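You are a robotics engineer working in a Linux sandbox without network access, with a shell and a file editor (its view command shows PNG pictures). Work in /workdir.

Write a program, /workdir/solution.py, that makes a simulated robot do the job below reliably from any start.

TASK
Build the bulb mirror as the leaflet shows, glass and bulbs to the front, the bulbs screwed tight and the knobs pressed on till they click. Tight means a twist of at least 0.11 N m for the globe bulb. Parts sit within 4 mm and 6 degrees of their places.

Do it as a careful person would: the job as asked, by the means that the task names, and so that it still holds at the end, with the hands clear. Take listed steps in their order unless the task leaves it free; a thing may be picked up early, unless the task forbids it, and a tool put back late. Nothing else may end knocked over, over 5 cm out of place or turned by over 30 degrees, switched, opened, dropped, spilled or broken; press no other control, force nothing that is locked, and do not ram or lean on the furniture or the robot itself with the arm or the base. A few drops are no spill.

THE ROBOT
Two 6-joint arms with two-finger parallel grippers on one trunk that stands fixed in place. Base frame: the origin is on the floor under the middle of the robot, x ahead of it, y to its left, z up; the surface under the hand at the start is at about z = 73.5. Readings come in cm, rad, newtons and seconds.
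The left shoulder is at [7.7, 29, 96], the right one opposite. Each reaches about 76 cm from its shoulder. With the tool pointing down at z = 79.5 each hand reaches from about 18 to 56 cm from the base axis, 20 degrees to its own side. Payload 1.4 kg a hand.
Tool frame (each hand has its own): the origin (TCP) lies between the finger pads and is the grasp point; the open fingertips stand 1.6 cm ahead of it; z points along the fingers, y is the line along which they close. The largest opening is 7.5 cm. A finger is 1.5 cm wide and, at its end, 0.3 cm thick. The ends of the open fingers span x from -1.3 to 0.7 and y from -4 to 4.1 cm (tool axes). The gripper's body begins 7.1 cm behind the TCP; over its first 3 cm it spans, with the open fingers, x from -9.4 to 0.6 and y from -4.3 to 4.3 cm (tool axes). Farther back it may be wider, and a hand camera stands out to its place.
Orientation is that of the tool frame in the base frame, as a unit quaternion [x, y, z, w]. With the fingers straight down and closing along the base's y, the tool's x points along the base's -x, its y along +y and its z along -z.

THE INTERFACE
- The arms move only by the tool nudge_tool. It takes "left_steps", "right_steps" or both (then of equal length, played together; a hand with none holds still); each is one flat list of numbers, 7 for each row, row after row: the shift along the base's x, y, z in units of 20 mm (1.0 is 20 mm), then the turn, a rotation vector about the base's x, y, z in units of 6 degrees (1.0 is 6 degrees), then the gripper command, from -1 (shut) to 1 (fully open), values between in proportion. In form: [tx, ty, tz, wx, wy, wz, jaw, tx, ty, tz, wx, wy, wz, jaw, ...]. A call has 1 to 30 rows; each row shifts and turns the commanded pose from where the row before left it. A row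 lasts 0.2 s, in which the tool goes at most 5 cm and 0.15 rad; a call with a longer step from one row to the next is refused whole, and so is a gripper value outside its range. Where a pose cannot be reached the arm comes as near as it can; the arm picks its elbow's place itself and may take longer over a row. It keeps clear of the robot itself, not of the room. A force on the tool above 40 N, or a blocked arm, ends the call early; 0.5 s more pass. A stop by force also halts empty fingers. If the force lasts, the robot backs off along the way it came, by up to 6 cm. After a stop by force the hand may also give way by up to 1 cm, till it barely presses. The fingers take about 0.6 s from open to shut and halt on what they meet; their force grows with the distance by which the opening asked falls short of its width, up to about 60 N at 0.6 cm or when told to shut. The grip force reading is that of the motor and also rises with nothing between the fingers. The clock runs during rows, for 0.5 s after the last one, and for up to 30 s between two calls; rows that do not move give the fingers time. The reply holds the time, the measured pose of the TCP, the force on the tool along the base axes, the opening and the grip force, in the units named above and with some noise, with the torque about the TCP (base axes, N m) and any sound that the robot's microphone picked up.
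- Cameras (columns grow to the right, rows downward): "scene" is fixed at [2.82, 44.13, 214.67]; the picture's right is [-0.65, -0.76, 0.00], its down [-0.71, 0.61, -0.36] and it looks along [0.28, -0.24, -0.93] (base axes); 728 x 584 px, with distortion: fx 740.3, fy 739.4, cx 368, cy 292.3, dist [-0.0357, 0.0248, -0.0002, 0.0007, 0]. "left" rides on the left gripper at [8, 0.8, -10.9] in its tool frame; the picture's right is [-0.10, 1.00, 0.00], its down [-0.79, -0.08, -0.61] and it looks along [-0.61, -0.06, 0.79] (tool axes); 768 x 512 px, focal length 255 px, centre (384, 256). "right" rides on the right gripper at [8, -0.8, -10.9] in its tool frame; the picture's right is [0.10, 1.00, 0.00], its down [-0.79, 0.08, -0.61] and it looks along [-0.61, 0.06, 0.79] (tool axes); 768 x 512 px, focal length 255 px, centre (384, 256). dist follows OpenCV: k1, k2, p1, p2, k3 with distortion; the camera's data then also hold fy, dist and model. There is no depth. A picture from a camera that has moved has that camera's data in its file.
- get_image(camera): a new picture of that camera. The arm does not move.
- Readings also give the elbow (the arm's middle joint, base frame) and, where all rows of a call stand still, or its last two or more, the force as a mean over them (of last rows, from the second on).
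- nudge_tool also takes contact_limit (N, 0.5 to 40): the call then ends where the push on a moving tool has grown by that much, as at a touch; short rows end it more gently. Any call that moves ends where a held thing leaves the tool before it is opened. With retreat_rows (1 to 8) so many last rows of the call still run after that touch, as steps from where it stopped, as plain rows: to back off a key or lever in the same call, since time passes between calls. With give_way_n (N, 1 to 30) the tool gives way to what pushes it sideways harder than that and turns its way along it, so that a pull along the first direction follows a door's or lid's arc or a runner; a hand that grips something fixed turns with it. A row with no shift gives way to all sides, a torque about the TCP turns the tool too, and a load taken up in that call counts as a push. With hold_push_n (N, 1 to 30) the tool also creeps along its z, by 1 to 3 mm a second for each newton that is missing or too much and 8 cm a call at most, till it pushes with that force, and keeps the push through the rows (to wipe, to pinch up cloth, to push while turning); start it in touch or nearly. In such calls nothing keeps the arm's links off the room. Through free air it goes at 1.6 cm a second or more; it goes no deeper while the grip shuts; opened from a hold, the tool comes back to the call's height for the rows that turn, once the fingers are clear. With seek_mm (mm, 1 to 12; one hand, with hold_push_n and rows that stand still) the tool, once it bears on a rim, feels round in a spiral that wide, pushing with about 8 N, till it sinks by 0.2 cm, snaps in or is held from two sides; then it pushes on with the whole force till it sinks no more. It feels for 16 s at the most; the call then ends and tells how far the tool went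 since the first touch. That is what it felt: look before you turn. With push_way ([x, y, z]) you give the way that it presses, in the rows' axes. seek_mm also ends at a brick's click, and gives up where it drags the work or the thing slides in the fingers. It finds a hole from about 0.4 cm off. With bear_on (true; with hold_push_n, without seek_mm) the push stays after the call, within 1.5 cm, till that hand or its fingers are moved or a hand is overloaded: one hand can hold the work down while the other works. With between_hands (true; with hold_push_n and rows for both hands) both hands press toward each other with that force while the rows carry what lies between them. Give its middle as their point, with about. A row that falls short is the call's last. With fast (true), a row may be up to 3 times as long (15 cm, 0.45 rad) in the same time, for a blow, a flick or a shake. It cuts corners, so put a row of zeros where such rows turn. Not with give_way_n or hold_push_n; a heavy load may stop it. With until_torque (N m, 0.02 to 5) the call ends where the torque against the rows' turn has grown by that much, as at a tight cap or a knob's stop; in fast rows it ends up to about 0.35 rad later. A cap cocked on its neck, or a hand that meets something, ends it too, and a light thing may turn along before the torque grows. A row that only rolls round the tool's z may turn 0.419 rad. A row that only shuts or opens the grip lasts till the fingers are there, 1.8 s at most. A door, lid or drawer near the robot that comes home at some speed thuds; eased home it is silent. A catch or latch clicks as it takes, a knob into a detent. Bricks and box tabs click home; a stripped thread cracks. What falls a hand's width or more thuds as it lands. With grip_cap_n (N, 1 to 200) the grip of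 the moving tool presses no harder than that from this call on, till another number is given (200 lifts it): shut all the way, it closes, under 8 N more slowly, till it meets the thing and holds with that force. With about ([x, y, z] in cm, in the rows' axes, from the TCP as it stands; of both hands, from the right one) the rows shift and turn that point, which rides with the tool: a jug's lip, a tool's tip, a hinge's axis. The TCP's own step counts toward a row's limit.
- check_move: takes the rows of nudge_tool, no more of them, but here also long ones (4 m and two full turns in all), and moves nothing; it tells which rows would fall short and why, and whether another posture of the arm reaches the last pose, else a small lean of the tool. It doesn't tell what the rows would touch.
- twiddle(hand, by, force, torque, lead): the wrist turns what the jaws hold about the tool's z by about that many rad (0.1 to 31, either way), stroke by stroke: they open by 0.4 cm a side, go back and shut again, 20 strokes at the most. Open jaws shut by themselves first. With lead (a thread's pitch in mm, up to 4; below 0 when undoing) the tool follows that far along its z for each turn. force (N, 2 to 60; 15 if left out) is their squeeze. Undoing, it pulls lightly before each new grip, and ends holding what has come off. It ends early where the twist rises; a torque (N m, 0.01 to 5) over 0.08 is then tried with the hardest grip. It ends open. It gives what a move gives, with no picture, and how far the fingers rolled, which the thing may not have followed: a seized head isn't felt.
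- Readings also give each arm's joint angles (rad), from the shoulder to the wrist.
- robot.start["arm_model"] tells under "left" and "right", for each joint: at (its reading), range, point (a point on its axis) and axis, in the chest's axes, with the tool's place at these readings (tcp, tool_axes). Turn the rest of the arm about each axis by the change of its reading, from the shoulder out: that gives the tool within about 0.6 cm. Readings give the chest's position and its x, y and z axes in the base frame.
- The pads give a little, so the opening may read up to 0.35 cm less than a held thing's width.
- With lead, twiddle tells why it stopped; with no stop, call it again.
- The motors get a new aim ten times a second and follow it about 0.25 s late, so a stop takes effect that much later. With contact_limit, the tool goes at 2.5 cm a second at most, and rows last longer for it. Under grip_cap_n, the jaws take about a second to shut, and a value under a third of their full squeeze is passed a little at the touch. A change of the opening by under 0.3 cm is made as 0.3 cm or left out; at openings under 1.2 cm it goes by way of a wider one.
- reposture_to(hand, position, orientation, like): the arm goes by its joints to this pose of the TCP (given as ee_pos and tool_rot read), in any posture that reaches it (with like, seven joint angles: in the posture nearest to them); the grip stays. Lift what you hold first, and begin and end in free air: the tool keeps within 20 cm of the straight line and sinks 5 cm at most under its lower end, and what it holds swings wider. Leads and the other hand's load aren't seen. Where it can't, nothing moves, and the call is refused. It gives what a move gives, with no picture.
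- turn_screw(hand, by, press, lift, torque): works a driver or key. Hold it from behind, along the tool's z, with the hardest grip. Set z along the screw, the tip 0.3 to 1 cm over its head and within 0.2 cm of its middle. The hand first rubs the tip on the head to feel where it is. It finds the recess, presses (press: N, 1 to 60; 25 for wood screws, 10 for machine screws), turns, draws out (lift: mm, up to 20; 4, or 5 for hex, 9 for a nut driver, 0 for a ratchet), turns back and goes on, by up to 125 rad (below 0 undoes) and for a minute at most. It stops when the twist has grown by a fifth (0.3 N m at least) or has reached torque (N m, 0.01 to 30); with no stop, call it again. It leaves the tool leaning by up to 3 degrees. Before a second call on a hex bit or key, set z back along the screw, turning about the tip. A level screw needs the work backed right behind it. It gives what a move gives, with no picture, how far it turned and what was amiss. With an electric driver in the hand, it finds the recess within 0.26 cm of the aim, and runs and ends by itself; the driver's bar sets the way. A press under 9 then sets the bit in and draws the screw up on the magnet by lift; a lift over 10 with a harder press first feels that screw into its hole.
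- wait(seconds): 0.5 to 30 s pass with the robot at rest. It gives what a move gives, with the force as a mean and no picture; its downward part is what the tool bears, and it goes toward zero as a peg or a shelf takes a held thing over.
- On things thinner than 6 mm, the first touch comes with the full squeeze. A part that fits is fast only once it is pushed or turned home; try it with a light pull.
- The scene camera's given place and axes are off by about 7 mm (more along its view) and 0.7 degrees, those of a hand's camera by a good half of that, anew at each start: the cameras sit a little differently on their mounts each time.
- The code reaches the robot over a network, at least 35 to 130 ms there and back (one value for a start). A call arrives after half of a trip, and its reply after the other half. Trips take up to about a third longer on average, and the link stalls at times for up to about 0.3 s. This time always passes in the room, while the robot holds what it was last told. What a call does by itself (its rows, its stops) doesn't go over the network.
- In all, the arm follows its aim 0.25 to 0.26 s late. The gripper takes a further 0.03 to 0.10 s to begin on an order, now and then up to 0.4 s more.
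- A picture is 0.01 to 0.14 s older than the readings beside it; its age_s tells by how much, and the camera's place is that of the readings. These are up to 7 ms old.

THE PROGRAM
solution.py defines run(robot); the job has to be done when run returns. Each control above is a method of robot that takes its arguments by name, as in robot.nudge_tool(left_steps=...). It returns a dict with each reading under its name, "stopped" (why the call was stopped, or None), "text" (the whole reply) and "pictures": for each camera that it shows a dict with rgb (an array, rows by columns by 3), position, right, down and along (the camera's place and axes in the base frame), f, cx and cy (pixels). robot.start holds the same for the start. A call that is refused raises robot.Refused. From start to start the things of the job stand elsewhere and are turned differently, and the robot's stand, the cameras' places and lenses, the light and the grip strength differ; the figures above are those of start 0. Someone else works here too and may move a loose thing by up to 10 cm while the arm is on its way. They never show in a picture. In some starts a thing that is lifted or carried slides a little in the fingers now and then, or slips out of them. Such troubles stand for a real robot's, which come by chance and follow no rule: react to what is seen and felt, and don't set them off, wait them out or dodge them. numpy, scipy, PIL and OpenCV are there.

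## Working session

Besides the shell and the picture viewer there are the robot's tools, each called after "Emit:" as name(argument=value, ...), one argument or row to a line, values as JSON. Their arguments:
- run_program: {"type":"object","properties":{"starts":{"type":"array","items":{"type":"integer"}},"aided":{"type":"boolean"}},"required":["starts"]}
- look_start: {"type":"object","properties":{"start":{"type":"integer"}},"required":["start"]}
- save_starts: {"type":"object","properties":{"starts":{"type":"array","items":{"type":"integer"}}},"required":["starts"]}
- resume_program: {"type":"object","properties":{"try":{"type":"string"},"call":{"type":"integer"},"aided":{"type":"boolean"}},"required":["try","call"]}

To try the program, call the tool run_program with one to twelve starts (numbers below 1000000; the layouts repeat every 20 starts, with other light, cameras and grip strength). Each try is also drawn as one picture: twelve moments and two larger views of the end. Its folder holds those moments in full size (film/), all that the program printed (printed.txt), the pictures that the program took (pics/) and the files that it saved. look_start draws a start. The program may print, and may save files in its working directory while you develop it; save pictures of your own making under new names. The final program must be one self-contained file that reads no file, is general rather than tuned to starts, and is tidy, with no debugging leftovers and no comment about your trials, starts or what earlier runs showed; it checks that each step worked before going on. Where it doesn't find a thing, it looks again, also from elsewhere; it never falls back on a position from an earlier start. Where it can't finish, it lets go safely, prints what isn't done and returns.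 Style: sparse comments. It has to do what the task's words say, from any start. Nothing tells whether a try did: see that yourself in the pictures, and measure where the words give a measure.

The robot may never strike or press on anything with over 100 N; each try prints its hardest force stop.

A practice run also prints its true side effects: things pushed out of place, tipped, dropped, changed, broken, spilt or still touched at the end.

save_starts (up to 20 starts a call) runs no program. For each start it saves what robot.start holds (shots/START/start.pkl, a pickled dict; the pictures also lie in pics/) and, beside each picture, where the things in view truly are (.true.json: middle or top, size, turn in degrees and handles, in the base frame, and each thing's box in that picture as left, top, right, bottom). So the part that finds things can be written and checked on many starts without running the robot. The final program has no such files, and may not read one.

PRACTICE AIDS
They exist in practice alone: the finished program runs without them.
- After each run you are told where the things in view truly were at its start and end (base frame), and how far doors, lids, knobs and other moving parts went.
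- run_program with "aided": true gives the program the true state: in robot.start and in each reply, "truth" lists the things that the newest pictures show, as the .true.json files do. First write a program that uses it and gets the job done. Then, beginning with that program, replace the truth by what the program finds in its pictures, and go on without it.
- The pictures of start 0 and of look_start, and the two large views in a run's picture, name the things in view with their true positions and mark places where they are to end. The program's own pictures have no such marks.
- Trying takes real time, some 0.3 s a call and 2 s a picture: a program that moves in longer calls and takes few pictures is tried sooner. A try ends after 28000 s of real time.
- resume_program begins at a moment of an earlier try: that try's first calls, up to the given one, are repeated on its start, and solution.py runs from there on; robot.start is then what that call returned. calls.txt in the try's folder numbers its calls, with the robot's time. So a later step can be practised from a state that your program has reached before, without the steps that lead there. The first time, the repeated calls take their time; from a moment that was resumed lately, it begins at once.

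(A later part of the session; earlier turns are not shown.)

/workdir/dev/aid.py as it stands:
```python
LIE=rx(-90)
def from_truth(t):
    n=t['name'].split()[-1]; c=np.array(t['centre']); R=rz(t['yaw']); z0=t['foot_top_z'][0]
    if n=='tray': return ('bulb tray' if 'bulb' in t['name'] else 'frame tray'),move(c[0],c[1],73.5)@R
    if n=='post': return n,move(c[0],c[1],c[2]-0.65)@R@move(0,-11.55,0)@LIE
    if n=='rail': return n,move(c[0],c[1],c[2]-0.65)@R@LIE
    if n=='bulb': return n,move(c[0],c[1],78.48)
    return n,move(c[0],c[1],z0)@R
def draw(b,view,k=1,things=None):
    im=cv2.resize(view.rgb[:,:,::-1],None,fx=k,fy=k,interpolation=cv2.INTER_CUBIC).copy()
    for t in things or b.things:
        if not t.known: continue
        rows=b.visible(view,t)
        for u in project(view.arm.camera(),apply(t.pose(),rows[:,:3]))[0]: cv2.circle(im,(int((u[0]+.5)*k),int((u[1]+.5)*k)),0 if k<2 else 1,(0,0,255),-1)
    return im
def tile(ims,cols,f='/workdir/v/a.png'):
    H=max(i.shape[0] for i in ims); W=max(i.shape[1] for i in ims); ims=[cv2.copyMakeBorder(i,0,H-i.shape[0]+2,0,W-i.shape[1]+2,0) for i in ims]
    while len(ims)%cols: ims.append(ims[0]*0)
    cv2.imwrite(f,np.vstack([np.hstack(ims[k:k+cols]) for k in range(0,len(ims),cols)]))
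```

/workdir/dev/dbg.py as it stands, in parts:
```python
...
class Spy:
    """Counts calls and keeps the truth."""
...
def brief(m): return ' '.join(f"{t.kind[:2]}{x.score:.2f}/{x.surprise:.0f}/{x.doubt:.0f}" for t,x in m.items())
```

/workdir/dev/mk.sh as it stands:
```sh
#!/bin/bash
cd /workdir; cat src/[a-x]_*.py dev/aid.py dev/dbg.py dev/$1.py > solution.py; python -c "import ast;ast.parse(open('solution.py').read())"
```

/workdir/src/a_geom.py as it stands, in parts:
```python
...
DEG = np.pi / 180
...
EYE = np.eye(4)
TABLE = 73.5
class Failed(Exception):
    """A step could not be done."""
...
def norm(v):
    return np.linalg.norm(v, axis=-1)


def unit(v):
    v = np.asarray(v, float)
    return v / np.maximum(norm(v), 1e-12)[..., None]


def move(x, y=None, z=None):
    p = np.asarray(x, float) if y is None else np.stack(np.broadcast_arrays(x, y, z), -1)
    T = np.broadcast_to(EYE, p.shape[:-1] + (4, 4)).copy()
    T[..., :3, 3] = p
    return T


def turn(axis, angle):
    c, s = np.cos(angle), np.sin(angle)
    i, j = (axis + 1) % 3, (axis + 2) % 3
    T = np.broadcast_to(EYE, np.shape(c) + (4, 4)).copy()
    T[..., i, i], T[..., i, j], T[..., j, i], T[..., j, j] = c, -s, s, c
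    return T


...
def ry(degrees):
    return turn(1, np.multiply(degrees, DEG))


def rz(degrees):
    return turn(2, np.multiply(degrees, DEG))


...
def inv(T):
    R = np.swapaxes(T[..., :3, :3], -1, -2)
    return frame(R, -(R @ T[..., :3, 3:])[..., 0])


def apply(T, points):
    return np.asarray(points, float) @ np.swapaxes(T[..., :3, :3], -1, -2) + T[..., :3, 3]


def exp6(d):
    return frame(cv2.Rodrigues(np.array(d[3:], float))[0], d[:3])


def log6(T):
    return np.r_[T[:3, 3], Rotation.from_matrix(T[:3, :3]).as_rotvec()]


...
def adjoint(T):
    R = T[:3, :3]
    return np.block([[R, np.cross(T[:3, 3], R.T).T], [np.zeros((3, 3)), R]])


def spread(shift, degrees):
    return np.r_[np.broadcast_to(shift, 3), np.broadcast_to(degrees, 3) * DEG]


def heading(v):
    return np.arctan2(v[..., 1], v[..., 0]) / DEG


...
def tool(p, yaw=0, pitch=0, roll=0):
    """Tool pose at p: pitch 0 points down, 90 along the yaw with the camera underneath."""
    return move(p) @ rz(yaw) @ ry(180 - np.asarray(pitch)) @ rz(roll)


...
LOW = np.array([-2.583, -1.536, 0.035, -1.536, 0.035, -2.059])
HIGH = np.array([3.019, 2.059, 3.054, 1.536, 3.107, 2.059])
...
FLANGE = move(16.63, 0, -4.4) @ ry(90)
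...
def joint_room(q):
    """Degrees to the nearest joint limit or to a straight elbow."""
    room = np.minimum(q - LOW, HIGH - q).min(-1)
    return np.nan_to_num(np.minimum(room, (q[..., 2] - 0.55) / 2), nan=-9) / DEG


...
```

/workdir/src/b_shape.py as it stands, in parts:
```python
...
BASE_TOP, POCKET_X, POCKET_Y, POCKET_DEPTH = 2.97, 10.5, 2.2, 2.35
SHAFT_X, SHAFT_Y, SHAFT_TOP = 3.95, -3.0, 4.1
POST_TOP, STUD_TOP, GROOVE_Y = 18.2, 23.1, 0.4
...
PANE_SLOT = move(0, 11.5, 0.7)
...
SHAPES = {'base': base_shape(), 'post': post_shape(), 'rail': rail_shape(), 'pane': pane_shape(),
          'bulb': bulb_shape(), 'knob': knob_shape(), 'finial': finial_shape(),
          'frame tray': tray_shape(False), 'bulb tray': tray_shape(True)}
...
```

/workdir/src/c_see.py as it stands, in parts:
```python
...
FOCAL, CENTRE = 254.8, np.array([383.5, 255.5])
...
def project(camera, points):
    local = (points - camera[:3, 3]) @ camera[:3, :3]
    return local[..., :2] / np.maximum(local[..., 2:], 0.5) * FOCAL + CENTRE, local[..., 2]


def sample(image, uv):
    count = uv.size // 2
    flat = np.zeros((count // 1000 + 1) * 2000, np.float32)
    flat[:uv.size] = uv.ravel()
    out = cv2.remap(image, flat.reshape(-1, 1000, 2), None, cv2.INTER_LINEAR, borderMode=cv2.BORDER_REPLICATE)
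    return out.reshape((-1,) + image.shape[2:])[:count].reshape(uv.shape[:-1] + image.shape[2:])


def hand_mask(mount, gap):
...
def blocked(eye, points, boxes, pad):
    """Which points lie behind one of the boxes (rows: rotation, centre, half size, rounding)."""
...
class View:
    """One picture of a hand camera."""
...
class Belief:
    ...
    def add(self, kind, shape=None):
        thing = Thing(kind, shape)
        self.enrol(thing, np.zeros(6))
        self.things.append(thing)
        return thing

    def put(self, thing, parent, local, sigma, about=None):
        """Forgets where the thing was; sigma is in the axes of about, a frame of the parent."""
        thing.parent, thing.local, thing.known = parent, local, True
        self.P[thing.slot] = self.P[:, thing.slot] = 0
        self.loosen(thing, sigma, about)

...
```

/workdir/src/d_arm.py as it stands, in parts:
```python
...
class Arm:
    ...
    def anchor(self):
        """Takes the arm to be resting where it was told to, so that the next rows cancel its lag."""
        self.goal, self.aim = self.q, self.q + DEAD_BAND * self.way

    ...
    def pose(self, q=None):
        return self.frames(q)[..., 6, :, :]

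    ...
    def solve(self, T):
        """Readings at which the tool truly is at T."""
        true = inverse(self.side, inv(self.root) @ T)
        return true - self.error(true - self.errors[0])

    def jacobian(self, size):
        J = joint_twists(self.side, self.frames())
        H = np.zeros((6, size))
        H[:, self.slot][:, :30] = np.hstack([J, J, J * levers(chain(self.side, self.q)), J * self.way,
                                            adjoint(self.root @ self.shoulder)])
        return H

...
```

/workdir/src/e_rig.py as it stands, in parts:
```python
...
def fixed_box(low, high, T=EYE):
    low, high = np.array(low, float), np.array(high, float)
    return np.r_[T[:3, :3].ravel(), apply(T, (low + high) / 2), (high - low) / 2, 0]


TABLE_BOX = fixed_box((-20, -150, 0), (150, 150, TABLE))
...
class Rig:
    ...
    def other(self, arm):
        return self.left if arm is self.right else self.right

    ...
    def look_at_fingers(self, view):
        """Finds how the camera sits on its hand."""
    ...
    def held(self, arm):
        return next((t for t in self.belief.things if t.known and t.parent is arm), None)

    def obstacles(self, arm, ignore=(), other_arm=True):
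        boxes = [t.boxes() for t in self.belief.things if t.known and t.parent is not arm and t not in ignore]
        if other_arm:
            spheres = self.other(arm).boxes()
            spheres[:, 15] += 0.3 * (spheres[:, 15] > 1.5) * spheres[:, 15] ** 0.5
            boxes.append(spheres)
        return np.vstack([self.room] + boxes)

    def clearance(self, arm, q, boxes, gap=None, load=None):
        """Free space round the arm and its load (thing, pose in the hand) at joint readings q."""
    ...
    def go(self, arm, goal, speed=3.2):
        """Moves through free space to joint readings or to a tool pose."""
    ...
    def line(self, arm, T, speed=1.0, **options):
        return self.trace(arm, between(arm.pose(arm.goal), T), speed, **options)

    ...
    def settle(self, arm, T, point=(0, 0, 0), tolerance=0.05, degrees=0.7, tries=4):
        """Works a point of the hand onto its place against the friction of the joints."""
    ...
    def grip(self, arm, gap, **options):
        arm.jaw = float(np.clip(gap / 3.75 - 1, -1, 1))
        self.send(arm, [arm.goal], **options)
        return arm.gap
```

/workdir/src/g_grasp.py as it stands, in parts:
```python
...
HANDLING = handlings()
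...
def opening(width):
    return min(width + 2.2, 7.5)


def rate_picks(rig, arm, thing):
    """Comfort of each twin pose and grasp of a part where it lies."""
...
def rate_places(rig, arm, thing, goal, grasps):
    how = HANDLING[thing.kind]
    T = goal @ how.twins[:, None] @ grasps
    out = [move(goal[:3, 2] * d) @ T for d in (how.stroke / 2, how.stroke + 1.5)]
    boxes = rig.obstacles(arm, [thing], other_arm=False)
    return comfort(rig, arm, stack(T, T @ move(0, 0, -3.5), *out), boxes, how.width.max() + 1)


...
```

```bash
cd /workdir; cat >> src/g_grasp.py <<'E'


def vantages(rig, arm, points, boxes, near=(13, 24), count=4000):
    """Free joint readings from which the arm's camera sees the points, with the share seen and the eye."""
    rng, middle = rig.belief.rng, points.mean(0)
    q = rng.uniform(LOW, HIGH, (count, 6))
    T = rz(heading(middle - arm.shoulder[:3, 3]) + rng.normal(0, 15, count)) @ ry(rng.uniform(-10, 115, count)) \
        @ turn(2, q[:, 4] - np.pi / 2) @ turn(0, q[:, 5]) @ FLANGE @ arm.mount
    pixel = np.c_[rng.uniform(130, 640, count), rng.uniform(70, 260, count)]
    pixel[:, 1] = np.where(abs(pixel[:, 0] - CENTRE[0]) < 190, 35 + pixel[:, 1] / 2, pixel[:, 1])
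    sight = unit(np.c_[(pixel - CENTRE) / FOCAL, np.ones(count)])
    T[:, :3, 3] = middle - (T[:, :3, :3] @ sight[..., None])[..., 0] * rng.uniform(*near, (count, 1))
    q = arm.solve(T @ inv(arm.mount))
    keep = np.flatnonzero((joint_room(q) > 5) & (T[:, 2, 3] > TABLE + 6))[:900]
    thing = rig.held(arm)
    keep = keep[rig.clearance(arm, q[keep], boxes, load=thing and (thing, thing.local)) > 1.4][:250]
    mask, seen = hand_mask(arm.mount, arm.gap), []
    for camera in T[keep]:
        uv, depth = project(camera, points)
        seen.append(((depth > 0) & (sample(mask, uv) == 0)
                     & ~blocked(camera[:3, 3], points, boxes, np.full(len(boxes), -0.1))).mean())
    return q[keep], np.array(seen), T[keep, :3, 3]
E
cat > src/h_hands.py <<'E'


# ---------------------------------------------------------------- picking and fitting

class Lost(Failed):
    """A thing is not where it was believed to be."""

    def __init__(self, thing):
        super().__init__(f'the {thing.kind} is not where it was')
        self.thing = thing


GRIP = {'post': 45, 'rail': 45, 'pane': 30, 'bulb': 20, 'knob': 30, 'finial': 25}
MIDDLE = {'post': Z * 9, 'pane': Z * 8, 'knob': Z, 'finial': Z * 1.6}


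def centred(local, kind):
    """A part's pose in the hand once the pads have squared it up."""
    axes = local[:3, :3]
    k = abs(axes[1]).argmax()
    if kind in ('post', 'rail', 'pane'):
        twist = np.cross(axes[:, k] * np.sign(axes[1, k]), Y)
    else:
        twist = np.zeros(3) if kind == 'bulb' else np.cross(axes[:, 2], unit(axes[:, 2] * (1, 0, 1)))
    local = exp6(np.r_[0, 0, 0, twist]) @ local
    return move(-Y * apply(local, MIDDLE.get(kind, np.zeros(3)))[1]) @ local


class Hands(Rig):
    """Skills of the two hands."""

    def sighting(self, arm, thing):
        """Looks, and tells whether the thing showed up where it is believed to be."""
        found = self.look(arm).matches.get(thing)
        return bool(found and found.good)

    def watch(self, arm, points, sweep=(), near=(13, 24), ignore=(), rate=None):
        """Brings the arm's camera to bear on points, clear of the other arm's coming poses (joint readings)."""
        worker = self.other(arm)
        load = self.held(worker)
        boxes = [self.obstacles(arm, [*ignore, load], other_arm=not len(sweep))]
        for q in sweep:
            boxes += [worker.boxes(q)] + ([load.boxes(worker.pose(q) @ load.local)] if load else [])
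        q, seen, eye = vantages(self, arm, points, np.vstack(boxes), near)
        if not len(q) or seen.max() == 0:
            return False
        sight = eye - points.mean(0)
        score = 3 * seen - norm(sight) / 12 - abs(q - arm.q).max(1) / 4 + (rate(unit(sight)) if rate else 0)
        for k in np.argsort(-score)[:3]:
            if self.clearance(arm, q[k], self.obstacles(arm))[0] > 0.8:
                self.go(arm, q[k])
                return True
        return False

    def make_way(self, arm, sweep):
        """Takes an idle arm out of the space that the other one is about to use."""
        worker = self.other(arm)
        load = self.held(worker)
        boxes = np.vstack([worker.boxes(q) for q in sweep]
                          + [load.boxes(worker.pose(q) @ load.local) for q in sweep if load])
        if self.clearance(arm, arm.q, boxes)[0] < 3.5:
            self.go(arm, tool((27, 42 * arm.side, 104), 20 * arm.side, 15))

    def pick(self, arm, thing, grasp, width):
        how = HANDLING[thing.kind]
        self.make_way(self.other(arm), arm.solve(thing.pose() @ grasp @ move(0, 0, [0, -4])))
        self.grip(arm, opening(width))
        self.go(arm, thing.pose() @ grasp @ move(0, 0, -4))
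        for back in (-2, 0):
            if not self.sighting(arm, thing):
                self.line(arm, arm.pose() @ move(0, 0, -2))
                raise Lost(thing)
            arm.anchor()
            self.line(arm, thing.pose() @ grasp @ move(0, 0, back), 0.8, contact_limit=12)
        self.settle(arm, thing.pose() @ grasp, tolerance=0.12, degrees=1.5, tries=2)
        self.grip(arm, 0, grip_cap_n=GRIP[thing.kind])
        if not width - 0.5 < arm.gap < width + 0.35:
            self.let_go(arm, width)
            raise Lost(thing)
        local = centred(inv(arm.pose()) @ thing.pose(), thing.kind)
        self.belief.put(thing, arm, local, spread((0.15, 0.04, 0.15), (0.6, 2, 0.6)), EYE)
        arm.anchor()
        self.line(arm, move(Z * how.lift) @ arm.pose(), 0.8)

    def let_go(self, arm, width, back=3.5):
        self.grip(arm, width + 1)
        arm.anchor()
        self.line(arm, arm.pose() @ move(0, 0, -back), 1.0)
E
cat >> dev/dbg.py <<'E'
import sys,types,__main__
class Pk(pickle.Pickler):
    def reducer_override(s,o):
        if isinstance(o,type) and globals().get(o.__name__) is o and o.__module__==__name__: return (eval,('__import__("sys").DEVG["%s"]'%o.__name__,))
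        return NotImplemented
    def persistent_id(s,o):
        if isinstance(o,Shape):
            return next((k for k in SHAPES if SHAPES[k] is o),'knob')
        if isinstance(o,(Spy,View)): return 'none'
class Un(pickle.Unpickler):
    def persistent_load(s,k): return SHAPES.get(k)
sys.DEVG=globals()
def dump(o,f): Pk(open(f,'wb')).dump(o)
def load(f): return Un(open(f,'rb')).load()
def snap(rig,view):
    s=rig.robot; s.pics+=1; b=rig.belief
    cv2.imwrite(f'p{s.calls:04d}.jpg',view.rgb[:,:,::-1],[1,97])
    P=b.P; b.P=np.diag(P).copy(); dump((b,view.arm,s.last),f'p{s.calls:04d}.pkl'); b.P=P
def checkpoint(rig,tag=''):
    r=rig.reply; rig.reply=None; dump((rig,rig.robot.calls),f'c{rig.robot.calls:04d}.pkl'); rig.reply=r; print('checkpoint',tag,rig.robot.calls,'t',r['time_s'])
def restore(robot,run,call):
    rig,n=load(f'/workdir/runs/{run}/c{call:04d}.pkl'); rig.robot=Spy(robot); rig.robot.calls=n; rig.reply=robot.start; return rig
E
cat > dev/common.py <<'E'
HOME={'post':[move(x,POCKET_Y,BASE_TOP-POCKET_DEPTH) for x in(-POCKET_X,POCKET_X)],'pane':[move(0,POCKET_Y+GROOVE_Y,BASE_TOP)],
 'rail':[move(0,POCKET_Y,BASE_TOP-POCKET_DEPTH+POST_TOP+1.8)],'finial':[move(x,POCKET_Y,BASE_TOP-POCKET_DEPTH+POST_TOP+3.6) for x in(-POCKET_X,POCKET_X)],
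 'knob':[move(x,SHAFT_Y,BASE_TOP) for x in(-SHAFT_X,SHAFT_X)]}
class Dev(Hands):
    verbose=False
    def look(s,arm,things=None):
        v=super().look(arm,things); snap(s,v)
        if s.verbose: print('  look',s.robot.calls,arm.name[0],brief(v.matches))
        return v
    def all(s,k): return [t for t in s.belief.things if t.kind==k]
    def seed(s,i):
        T={}; b=s.belief
        for f in sorted(__import__('glob').glob(f'/workdir/shots/{i%20}/pics/*.true.json')):
            for t in __import__('json').load(open(f))['things']: T[(t['name'],tuple(t['centre']))]=t
        for t in T.values():
            k,M=from_truth(t)
            if k in SHAPES and 'tray' not in k: b.put(b.add(k),None,M,spread((.3,.3,.05),(.3,.3,1)))
        b.put(b.add('bulb tray'),None,s.all('pane')[0].pose()@inv(PANE_SLOT),spread((.3,.3,.03),(.1,.1,1)))
        r=s.all('rail')[0].pose(); b.put(b.add('frame tray'),None,move(r[0,3],r[1,3],TABLE)@rz(heading(r[:3,0])-90)@move(7.6,-2.2,0),spread((.7,.7,.03),(.1,.1,1)))
        x0=s.all('bulb tray')[0].pose()[0,3]
        s.room=np.array([TABLE_BOX,fixed_box((0,-100,0),(30,100,30),move(x0+21,0,TABLE)@ry(30)),fixed_box((x0+28,-100,105),(150,100,140))])
        base=s.all('base')[0]
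        for a in b.arms:
            s.look_at_fingers(View(a,s.robot.start['pictures'][a.name]['rgb']))
        for a in b.arms: s.make_way(a,[a.q]) if False else s.go(a,tool((27,42*a.side,104),20*a.side,15))
        for a in b.arms:
            tray=s.all('frame tray' if a.side>0 else 'bulb tray')[0]; c=base.pose()[:3,3]
            for k in range(4):
                p=c+(tray.pose()[:3,3]-c)*(0.15,0.4,0.7,0.3)[k]+Z*4; q0=a.q.copy()
                s.watch(a,p+np.array([(5,5,0),(5,-5,0),(-5,5,0),(-5,-5,0)]),near=(24,32),rate=lambda u:u[:,2]+b.rng.normal(size=len(u))*.4)
                v=s.look(a)
                if k==0: s.look_at_fingers(v)
            s.go(a,tool((27,42*a.side,104),20*a.side,15))
    def choose(s,arm,thing,goal):
        how=HANDLING[thing.kind]; pk=rate_picks(s,arm,thing); pl=rate_places(s,arm,thing,goal,how.grasps)
        sc=pk.max(0)+pl.max(0)-how.costs; g=sc.argmax(); print('choose',thing.kind,g,sc[g].round(2))
        if sc[g]<-2: raise Failed('no grasp')
        thing.local=thing.local@how.twins[pk[:,g].argmax()]
        return how.grasps[g],how.twins[pl[:,g].argmax()]
    def state(s,arm,thing,goal,tag=''):
        d=log6(inv(goal)@thing.pose()); b=s.belief; n=len(b.P)
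        H=adjoint(inv(thing.pose()))@(thing.jacobian(n)-s.all('base')[0].jacobian(n)); sd=np.sqrt(np.diag(H@b.P@H.T))
        print(tag,s.robot.calls,'d',d[:3],d[3:]/DEG,'sd',sd[:3]*10,'F',arm.force,arm.torque,'gap',arm.gap)
E
cat > dev/x3.py <<'E'
def run(robot):
    s=Dev(Spy(robot)); s.seed(14); checkpoint(s,'seeded'); base=s.all('base')[0]; a=s.left; s.verbose=True
    for post,H in zip(sorted(s.all('post'),key=lambda t:t.pose()[1,3]),HOME['post'][::-1]):
        goal=lambda: base.pose()@H
        G,tw=s.choose(a,post,goal()); s.pick(a,post,G,3.6); s.state(a,post,goal(),'lifted'); s.look(a)
        at=lambda d: goal()@move(0,0,d)@inv(post.local)
        sweep=a.solve(np.array([at(POCKET_DEPTH+2),at(0),at(0)@move(0,0,-4)]))
        pts=apply(goal(),[(x,y,z) for x in(-2,2) for y in(-1.7,1.7) for z in(POCKET_DEPTH+.2,POCKET_DEPTH+2)])
        print('watch',s.watch(s.right,pts,sweep[:1],rate=lambda u:-abs(u[:,2]-.55)*2))
        s.go(a,at(POCKET_DEPTH+2.5)); s.look(a); s.look(s.right); s.state(a,post,goal(),'hover')
        a.anchor(); s.line(a,at(POCKET_DEPTH+0.5),0.6)
        for k in range(2):
            s.look(a); s.look(s.right); s.state(a,post,goal(),'near'); s.settle(a,at(POCKET_DEPTH+0.4),post.local[:3,3])
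        s.state(a,post,goal(),'settled'); checkpoint(s); a.anchor()
        for d in(1.8,1.3,0.8,0.3,0,-0.4,-0.8):
            s.line(a,at(d),0.25); s.state(a,post,goal(),'push %.1f'%d)
        s.line(a,at(-0.1),0.25); s.look(s.right); s.state(a,post,goal(),'relax')
        s.belief.put(post,base,H,spread((.04,.04,.2),(.6,.6,.5))); s.let_go(a,3.6); s.look(a); s.look(s.right); s.state(a,post,goal(),'left')
        checkpoint(s,'post')
E
sed -i 's|dev/dbg.py dev/\$1.py|dev/dbg.py dev/common.py dev/$1.py|' dev/mk.sh; dev/mk.sh x3
```

```text
(no output)
```

Emit:
run_program(
  starts=[14],
  aided=true,
)

```text
start 14: the program ran to its end; ended at 168 s after 100 calls; force stops 0; side effects: none; picture: runs/010_start14/film.png
truly, at the start (base frame, cm): mirror base middle [36.0, -4.3, 75.5], turned -87.0 degrees; mirror post middle [39.7, 28.5, 76.0], turned -91.0 degrees; mirror post middle [39.5, 20.8, 76.0], turned -91.0 degrees; mirror top rail middle [39.2, 36.4, 76.0], turned -1.0 degrees; gold finial middle [23.9, 33.1, 75.5], turned -91.0 degrees; gold finial middle [23.4, 28.7, 75.5], turned 94.0 degrees; mirror pane middle [46.8, -34.9, 82.1], turned -92.0 degrees; globe bulb middle [30.1, -27.0, 77.3], turned -92.0 degrees; globe bulb middle [29.8, -34.4, 77.3], turned -92.0 degrees; globe bulb middle [29.6, -41.8, 77.3], turned -92.0 degrees; globe bulb middle [37.6, -27.3, 77.3], turned -92.0 degrees; globe bulb middle [37.3, -34.7, 77.3], turned -92.0 degrees; globe bulb middle [37.1, -42.0, 77.3], turned -92.0 degrees; control knob middle [23.5, -30.2, 74.8], turned -92.0 degrees; control knob middle [23.2, -38.2, 74.8], turned -92.0 degrees; bulb tray middle [35.3, -34.6, 74.8], turned -92.0 degrees
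truly, at the end (base frame, cm): mirror base middle [36.0, -4.3, 75.5], turned -87.0 degrees; mirror post middle [37.0, 6.2, 85.8], turned -87.0 degrees; mirror post middle [24.6, -15.4, 76.8], turned -87.0 degrees; mirror top rail middle [39.2, 36.4, 76.0], turned -1.0 degrees; gold finial middle [23.9, 33.1, 75.5], turned -91.0 degrees; mirror pane middle [46.8, -34.9, 82.1], turned -92.0 degrees; globe bulb middle [29.6, -41.8, 77.3], turned -92.0 degrees; globe bulb middle [37.1, -42.0, 77.3], turned -92.0 degrees; control knob middle [23.5, -30.2, 74.8], turned -92.0 degrees; mirror leaflet middle [65.4, 4.7, 86.8], turned -92.0 degrees; frame parts tray middle [36.8, 28.8, 74.3], turned -91.0 degrees; bulb tray middle [35.3, -34.6, 74.8], turned -92.0 degrees
 [-0.1 -2.7 -1.1] [-0.05  0.02 -0.02] gap 4.56
checkpoint post 60 t 101.7
choose post 22 3.05
  look 64 l ba0.86/1/2 fr0.88/0/1 po0.83/2/1 ra0.74/1/0
  look 66 l ba0.75/2/1 fr0.80/0/1 po0.76/2/1 ra0.68/2/0
lifted 69 d [-22.94  -8.43   6.02] [-90.4    3.44  -2.93] sd [1.41 4.02 1.69] F [ 0.7 -0.4 -3.1] [ 0.02 -0.03 -0.02] gap 3.59
  look 70 l ba0.86/1/2 fr0.88/0/1 ra0.70/2/1 po0.65/1/3
watch True
  look 73 l po0.75/1/1 po0.19/4/5
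  look 74 r po0.84/1/5 ba0.77/1/2 fr0.88/0/1 ra0.82/2/1
hover 74 d [-0.66 -0.1   4.7 ] [-0.42  1.39 -0.36] sd [0.77 0.28 0.68] F [ 0.   1.  -0.4] [-0.02  0.02 -0.03] gap 3.59
  look 76 l po0.82/0/0 ba0.86/2/3 fr0.58/1/1 ra0.80/1/1 po0.16/3/4
  look 77 r po0.84/0/1 ba0.91/1/0 fr0.79/0/0 ra0.78/0/0
near 77 d [0.06 0.02 2.88] [ 0.18  0.26 -0.2 ] sd [0.26 0.23 0.24] F [-0.6  0.7 -0.5] [ 0.04  0.04 -0.04] gap 3.59
  look 82 l po0.79/0/0 ba0.87/1/2 fr0.51/1/1 ra0.83/1/1 po0.21/3/4
  look 83 r po0.84/1/1 ba0.90/1/0 fr0.75/0/0 ra0.81/0/0
near 83 d [0.09 0.11 2.93] [ 0.36 -0.21 -0.02] sd [0.25 0.2  0.22] F [ 0.1 -1.9 -1.5] [-0.01  0.   -0.01] gap 3.59
settled 87 d [0.01 0.09 2.81] [ 0.24 -0.21  0.13] sd [0.47 0.3  0.35] F [-0.6  0.1 -0.3] [-0.01  0.    0.  ] gap 3.59
checkpoint  87 t 150.3
push 1.8 88 d [-0.03 -0.03  1.84] [ 0.08 -0.34  0.24] sd [0.67 0.37 0.46] F [ 0.5  0.4 -0.3] [0.06 0.   0.01] gap 3.59
push 1.3 89 d [ 0.06 -0.04  1.14] [ 0.02 -0.2   0.16] sd [0.77 0.41 0.51] F [0.  1.7 0. ] [ 0.01 -0.01 -0.02] gap 3.59
push 0.8 90 d [ 0.05 -0.05  0.74] [ 0.06 -0.15  0.16] sd [0.85 0.44 0.55] F [0.  0.7 0.2] [ 0.05  0.   -0.04] gap 3.59
push 0.3 91 d [0.04 0.01 0.25] [ 0.07 -0.17  0.17] sd [0.91 0.47 0.59] F [ 0.7  0.4 -0.6] [ 0.   -0.03  0.01] gap 3.59
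push 0.0 92 d [0.09 0.11 0.19] [ 0.47 -0.24  0.29] sd [0.95 0.49 0.61] F [-1.7  0.2  2.2] [ 0.17  0.26 -0.05] gap 3.59
push -0.4 93 d [0.02 0.27 0.11] [ 0.86 -0.21  0.39] sd [1.   0.51 0.64] F [-3.5  1.   6.3] [ 0.26  0.4  -0.11] gap 3.59
push -0.8 94 d [0.07 0.43 0.05] [ 1.51 -0.45  0.42] sd [1.06 0.54 0.67] F [-4.6  1.7 10.1] [ 0.35  0.37 -0.25] gap 3.59
  look 96 r po0.26/1/2 ba0.88/1/0 fr0.79/0/0 ra0.82/0/0
relax 96 d [0.2  0.25 0.16] [ 0.62 -0.9   0.79] sd [1.07 0.54 0.67] F [ 3.6  0.5 -1.8] [ 0.02 -0.29 -0.04] gap 3.59
  look 99 l ba0.38/1/3 fr0.71/1/2 ra0.46/1/1 po0.85/2/3 po0.15/4/3
  look 100 r po0.80/0/1 ba0.85/0/0 fr0.85/0/0 ra0.79/0/0
left 100 d [0.04 0.01 0.16] [ 0.13  0.23 -0.04] sd [0.3  0.21 0.36] F [ 0.8  0.  -1.4] [-0.01 -0.01  0.  ] gap 4.56
checkpoint post 100 t 167.8
```

```bash
cd /workdir; wc -l src/*.py dev/*.py; cat runs/010_start14/printed.txt | head -80; ls runs/010_start14 | head -100
```

```text
   169 src/a_geom.py
   222 src/b_shape.py
   278 src/c_see.py
    88 src/d_arm.py
   259 src/e_rig.py
   100 src/g_grasp.py
    88 src/h_hands.py
    19 dev/aid.py
    55 dev/ba.py
    59 dev/ba2.py
    91 dev/base0.py
    43 dev/common.py
     9 dev/crops.py
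    46 dev/dbg.py
    13 dev/e1.py
    35 dev/e2.py
    28 dev/e3.py
    64 dev/fing.py
    42 dev/kfit.py
    39 dev/kfit2.py
    20 dev/kin.py
    20 dev/lay.py
     4 dev/lib.py
    14 dev/mont.py
    13 dev/ortho.py
    26 dev/ov0.py
    10 dev/plot.py
    81 dev/shape0.py
    27 dev/t.py
    30 dev/vis0.py
    22 dev/x1.py
    15 dev/x2.py
    19 dev/x3.py
  2048 total
checkpoint seeded 20 t 50.2
choose post 8 3.14
  look 24 l ba0.89/1/3 po0.83/2/1 fr0.78/1/1 po0.80/1/0 ra0.81/3/1
  look 26 l ba0.89/1/1 po0.80/0/0 fr0.79/1/1 po0.78/1/0 ra0.84/1/0
lifted 29 d [-36.21  -8.81   5.88] [-90.2    3.63  -2.96] sd [1.21 3.37 1.73] F [ 0.6 -0.4 -2.7] [-0.05  0.01  0.  ] gap 3.59
  look 30 l ba0.90/1/2 fr0.83/0/1 po0.79/1/0 ra0.82/1/0 po0.66/1/3
watch True
  look 33 l po0.66/1/0 ba0.78/3/3 bu0.48/2/1 pa0.82/1/1 fr0.86/0/1 bu0.74/3/1
  look 34 r po0.69/3/5 ba0.77/3/1 bu0.40/1/1 pa0.61/2/2 fr0.65/1/1
hover 34 d [-0.21 -0.63  4.82] [-2.4   1.28 -1.2 ] sd [0.2  0.23 0.19] F [-1.4  1.3  0.4] [0.04 0.05 0.  ] gap 3.59
  look 36 l po0.73/1/0 ba0.72/2/2 bu0.49/2/1 pa0.82/1/0 fr0.71/0/1 bu0.77/2/1
  look 37 r po0.54/1/1 ba0.75/0/0 bu0.42/0/0 pa0.63/0/1 fr0.86/0/0
near 37 d [0.21 0.03 2.89] [ 0.32 -0.56  0.37] sd [0.16 0.2  0.14] F [-1.  1. -1.] [0.01 0.01 0.01] gap 3.59
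  look 42 l po0.71/1/0 ba0.72/2/2 bu0.52/1/1 pa0.85/0/0 fr0.70/0/1 bu0.83/1/1
  look 43 r po0.56/1/1 ba0.73/0/0 bu0.41/0/0 pa0.71/0/1 fr0.86/0/0
near 43 d [0.08 0.03 2.8 ] [ 0.38 -0.01  0.3 ] sd [0.14 0.18 0.12] F [ 0.2 -0.4 -2.2] [ 0.01  0.06 -0.01] gap 3.59
settled 47 d [ 0.05 -0.07  2.77] [ 0.4  -0.02  0.33] sd [0.54 0.46 0.41] F [ 0.1 -0.8 -2.6] [ 0.02 -0.01 -0.01] gap 3.59
checkpoint  47 t 85.2
push 1.8 48 d [0.26 0.16 2.64] [ 0.33 -0.43 -0.11] sd [0.7  0.73 0.5 ] F [-1.4 -0.4 -0.4] [0.02 0.01 0.01] gap 3.59
push 1.3 49 d [0.43 0.22 2.22] [ 0.66 -0.94 -0.1 ] sd [0.75 0.75 0.53] F [-0.9 -0.4  2. ] [ 0.04  0.09 -0.02] gap 3.59
push 0.8 50 d [0.44 0.35 2.17] [ 1.24 -0.91  0.08] sd [0.78 0.75 0.57] F [-3.4  1.3  6.7] [ 0.08  0.34 -0.01] gap 3.59
push 0.3 51 d [0.43 0.53 2.12] [ 2.  -0.8  0.5] sd [0.8  0.75 0.59] F [-5.3  2.2  9.2] [0.12 0.4  0.06] gap 3.59
push 0.0 52 d [0.49 0.66 2.06] [ 2.51 -0.99  0.77] sd [0.82 0.75 0.61] F [-6.5  2.6 11.2] [0.3  0.39 0.09] gap 3.59
push -0.4 53 d [0.49 0.79 1.97] [ 3.07 -1.05  1.03] sd [0.84 0.74 0.63] F [-7.7  0.9 12.2] [0.31 0.38 0.12] gap 3.59
push -0.8 54 d [0.54 1.01 1.93] [ 3.9  -1.47  1.51] sd [0.86 0.74 0.64] F [-8.1  3.2 13.3] [0.26 0.36 0.1 ] gap 3.59
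  look 56 r po0.08/2/2 ba0.61/1/0 bu0.47/1/0 pa0.62/0/0 fr0.51/0/0
relax 56 d [0.59 1.05 1.95] [ 3.8  -1.83  1.83] sd [0.96 0.76 0.66] F [-3.4 -1.3  8.8] [0.11 0.18 0.12] gap 3.59
  look 59 l ba0.44/2/3 bu0.60/1/1 pa0.85/1/0 bu0.78/1/0 bu0.70/1/1 bu0.55/1/1 po0.21/1/3
  look 60 r ba0.57/0/0 bu0.44/0/0 pa0.65/0/0 fr0.83/0/0 po0.19/2/8
left 60 d [0. 0. 0.] [0. 0. 0.] sd [0.4 0.4 2. ] F [-0.1 -2.7 -1.1] [-0.05  0.02 -0.02] gap 4.56
checkpoint post 60 t 101.7
choose post 22 3.05
  look 64 l ba0.86/1/2 fr0.88/0/1 po0.83/2/1 ra0.74/1/0
  look 66 l ba0.75/2/1 fr0.80/0/1 po0.76/2/1 ra0.68/2/0
lifted 69 d [-22.94  -8.43   6.02] [-90.4    3.44  -2.93] sd [1.41 4.02 1.69] F [ 0.7 -0.4 -3.1] [ 0.02 -0.03 -0.02] gap 3.59
  look 70 l ba0.86/1/2 fr0.88/0/1 ra0.70/2/1 po0.65/1/3
watch True
  look 73 l po0.75/1/1 po0.19/4/5
  look 74 r po0.84/1/5 ba0.77/1/2 fr0.88/0/1 ra0.82/2/1
hover 74 d [-0.66 -0.1   4.7 ] [-0.42  1.39 -0.36] sd [0.77 0.28 0.68] F [ 0.   1.  -0.4] [-0.02  0.02 -0.03] gap 3.59
  look 76 l po0.82/0/0 ba0.86/2/3 fr0.58/1/1 ra0.80/1/1 po0.16/3/4
  look 77 r po0.84/0/1 ba0.91/1/0 fr0.79/0/0 ra0.78/0/0
near 77 d [0.06 0.02 2.88] [ 0.18  0.26 -0.2 ] sd [0.26 0.23 0.24] F [-0.6  0.7 -0.5] [ 0.04  0.04 -0.04] gap 3.59
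  look 82 l po0.79/0/0 ba0.87/1/2 fr0.51/1/1 ra0.83/1/1 po0.21/3/4
  look 83 r po0.84/1/1 ba0.90/1/0 fr0.75/0/0 ra0.81/0/0
near 83 d [0.09 0.11 2.93] [ 0.36 -0.21 -0.02] sd [0.25 0.2  0.22] F [ 0.1 -1.9 -1.5] [-0.01  0.   -0.01] gap 3.59
settled 87 d [0.01 0.09 2.81] [ 0.24 -0.21  0.13] sd [0.47 0.3  0.35] F [-0.6  0.1 -0.3] [-0.01  0.    0.  ] gap 3.59
checkpoint  87 t 150.3
push 1.8 88 d [-0.03 -0.03  1.84] [ 0.08 -0.34  0.24] sd [0.67 0.37 0.46] F [ 0.5  0.4 -0.3] [0.06 0.   0.01] gap 3.59
push 1.3 89 d [ 0.06 -0.04  1.14] [ 0.02 -0.2   0.16] sd [0.77 0.41 0.51] F [0.  1.7 0. ] [ 0.01 -0.01 -0.02] gap 3.59
push 0.8 90 d [ 0.05 -0.05  0.74] [ 0.06 -0.15  0.16] sd [0.85 0.44 0.55] F [0.  0.7 0.2] [ 0.05  0.   -0.04] gap 3.59
push 0.3 91 d [0.04 0.01 0.25] [ 0.07 -0.17  0.17] sd [0.91 0.47 0.59] F [ 0.7  0.4 -0.6] [ 0.   -0.03  0.01] gap 3.59
push 0.0 92 d [0.09 0.11 0.19] [ 0.47 -0.24  0.29] sd [0.95 0.49 0.61] F [-1.7  0.2  2.2] [ 0.17  0.26 -0.05] gap 3.59
push -0.4 93 d [0.02 0.27 0.11] [ 0.86 -0.21  0.39] sd [1.   0.51 0.64] F [-3.5  1.   6.3] [ 0.26  0.4  -0.11] gap 3.59
push -0.8 94 d [0.07 0.43 0.05] [ 1.51 -0.45  0.42] sd [1.06 0.54 0.67] F [-4.6  1.7 10.1] [ 0.35  0.37 -0.25] gap 3.59
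  look 96 r po0.26/1/2 ba0.88/1/0 fr0.79/0/0 ra0.82/0/0
relax 96 d [0.2  0.25 0.16] [ 0.62 -0.9   0.79] sd [1.07 0.54 0.67] F [ 3.6  0.5 -1.8] [ 0.02 -0.29 -0.04] gap 3.59
  look 99 l ba0.38/1/3 fr0.71/1/2 ra0.46/1/1 po0.85/2/3 po0.15/4/3
  look 100 r po0.80/0/1 ba0.85/0/0 fr0.85/0/0 ra0.79/0/0
left 100 d [0.04 0.01 0.16] [ 0.13  0.23 -0.04] sd [0.3  0.21 0.36] F [ 0.8  0.  -1.4] [-0.01 -0.01  0.  ] gap 4.56
checkpoint post 100 t 167.8
c0020.pkl
c0047.pkl
c0060.pkl
c0087.pkl
c0100.pkl
calls.txt
film
film.png
p0004.jpg
p0004.pkl
p0006.jpg
p0006.pkl
p0008.jpg
p0008.pkl
p0010.jpg
p0010.pkl
p0013.jpg
p0013.pkl
p0015.jpg
p0015.pkl
p0017.jpg
p0017.pkl
p0019.jpg
p0019.pkl
p0024.jpg
p0024.pkl
p0026.jpg
p0026.pkl
p0030.jpg
p0030.pkl
p0033.jpg
p0033.pkl
p0034.jpg
p0034.pkl
p0036.jpg
p0036.pkl
p0037.jpg
p0037.pkl
p0042.jpg
p0042.pkl
p0043.jpg
p0043.pkl
p0056.jpg
p0056.pkl
p0059.jpg
p0059.pkl
p0060.jpg
p0060.pkl
p0064.jpg
p0064.pkl
p0066.jpg
p0066.pkl
p0070.jpg
p0070.pkl
p0073.jpg
p0073.pkl
p0074.jpg
p0074.pkl
p0076.jpg
p0076.pkl
p0077.jpg
p0077.pkl
p0082.jpg
p0082.pkl
p0083.jpg
p0083.pkl
p0096.jpg
p0096.pkl
p0099.jpg
p0099.pkl
p0100.jpg
p0100.pkl
pics
printed.txt
solution.py
```

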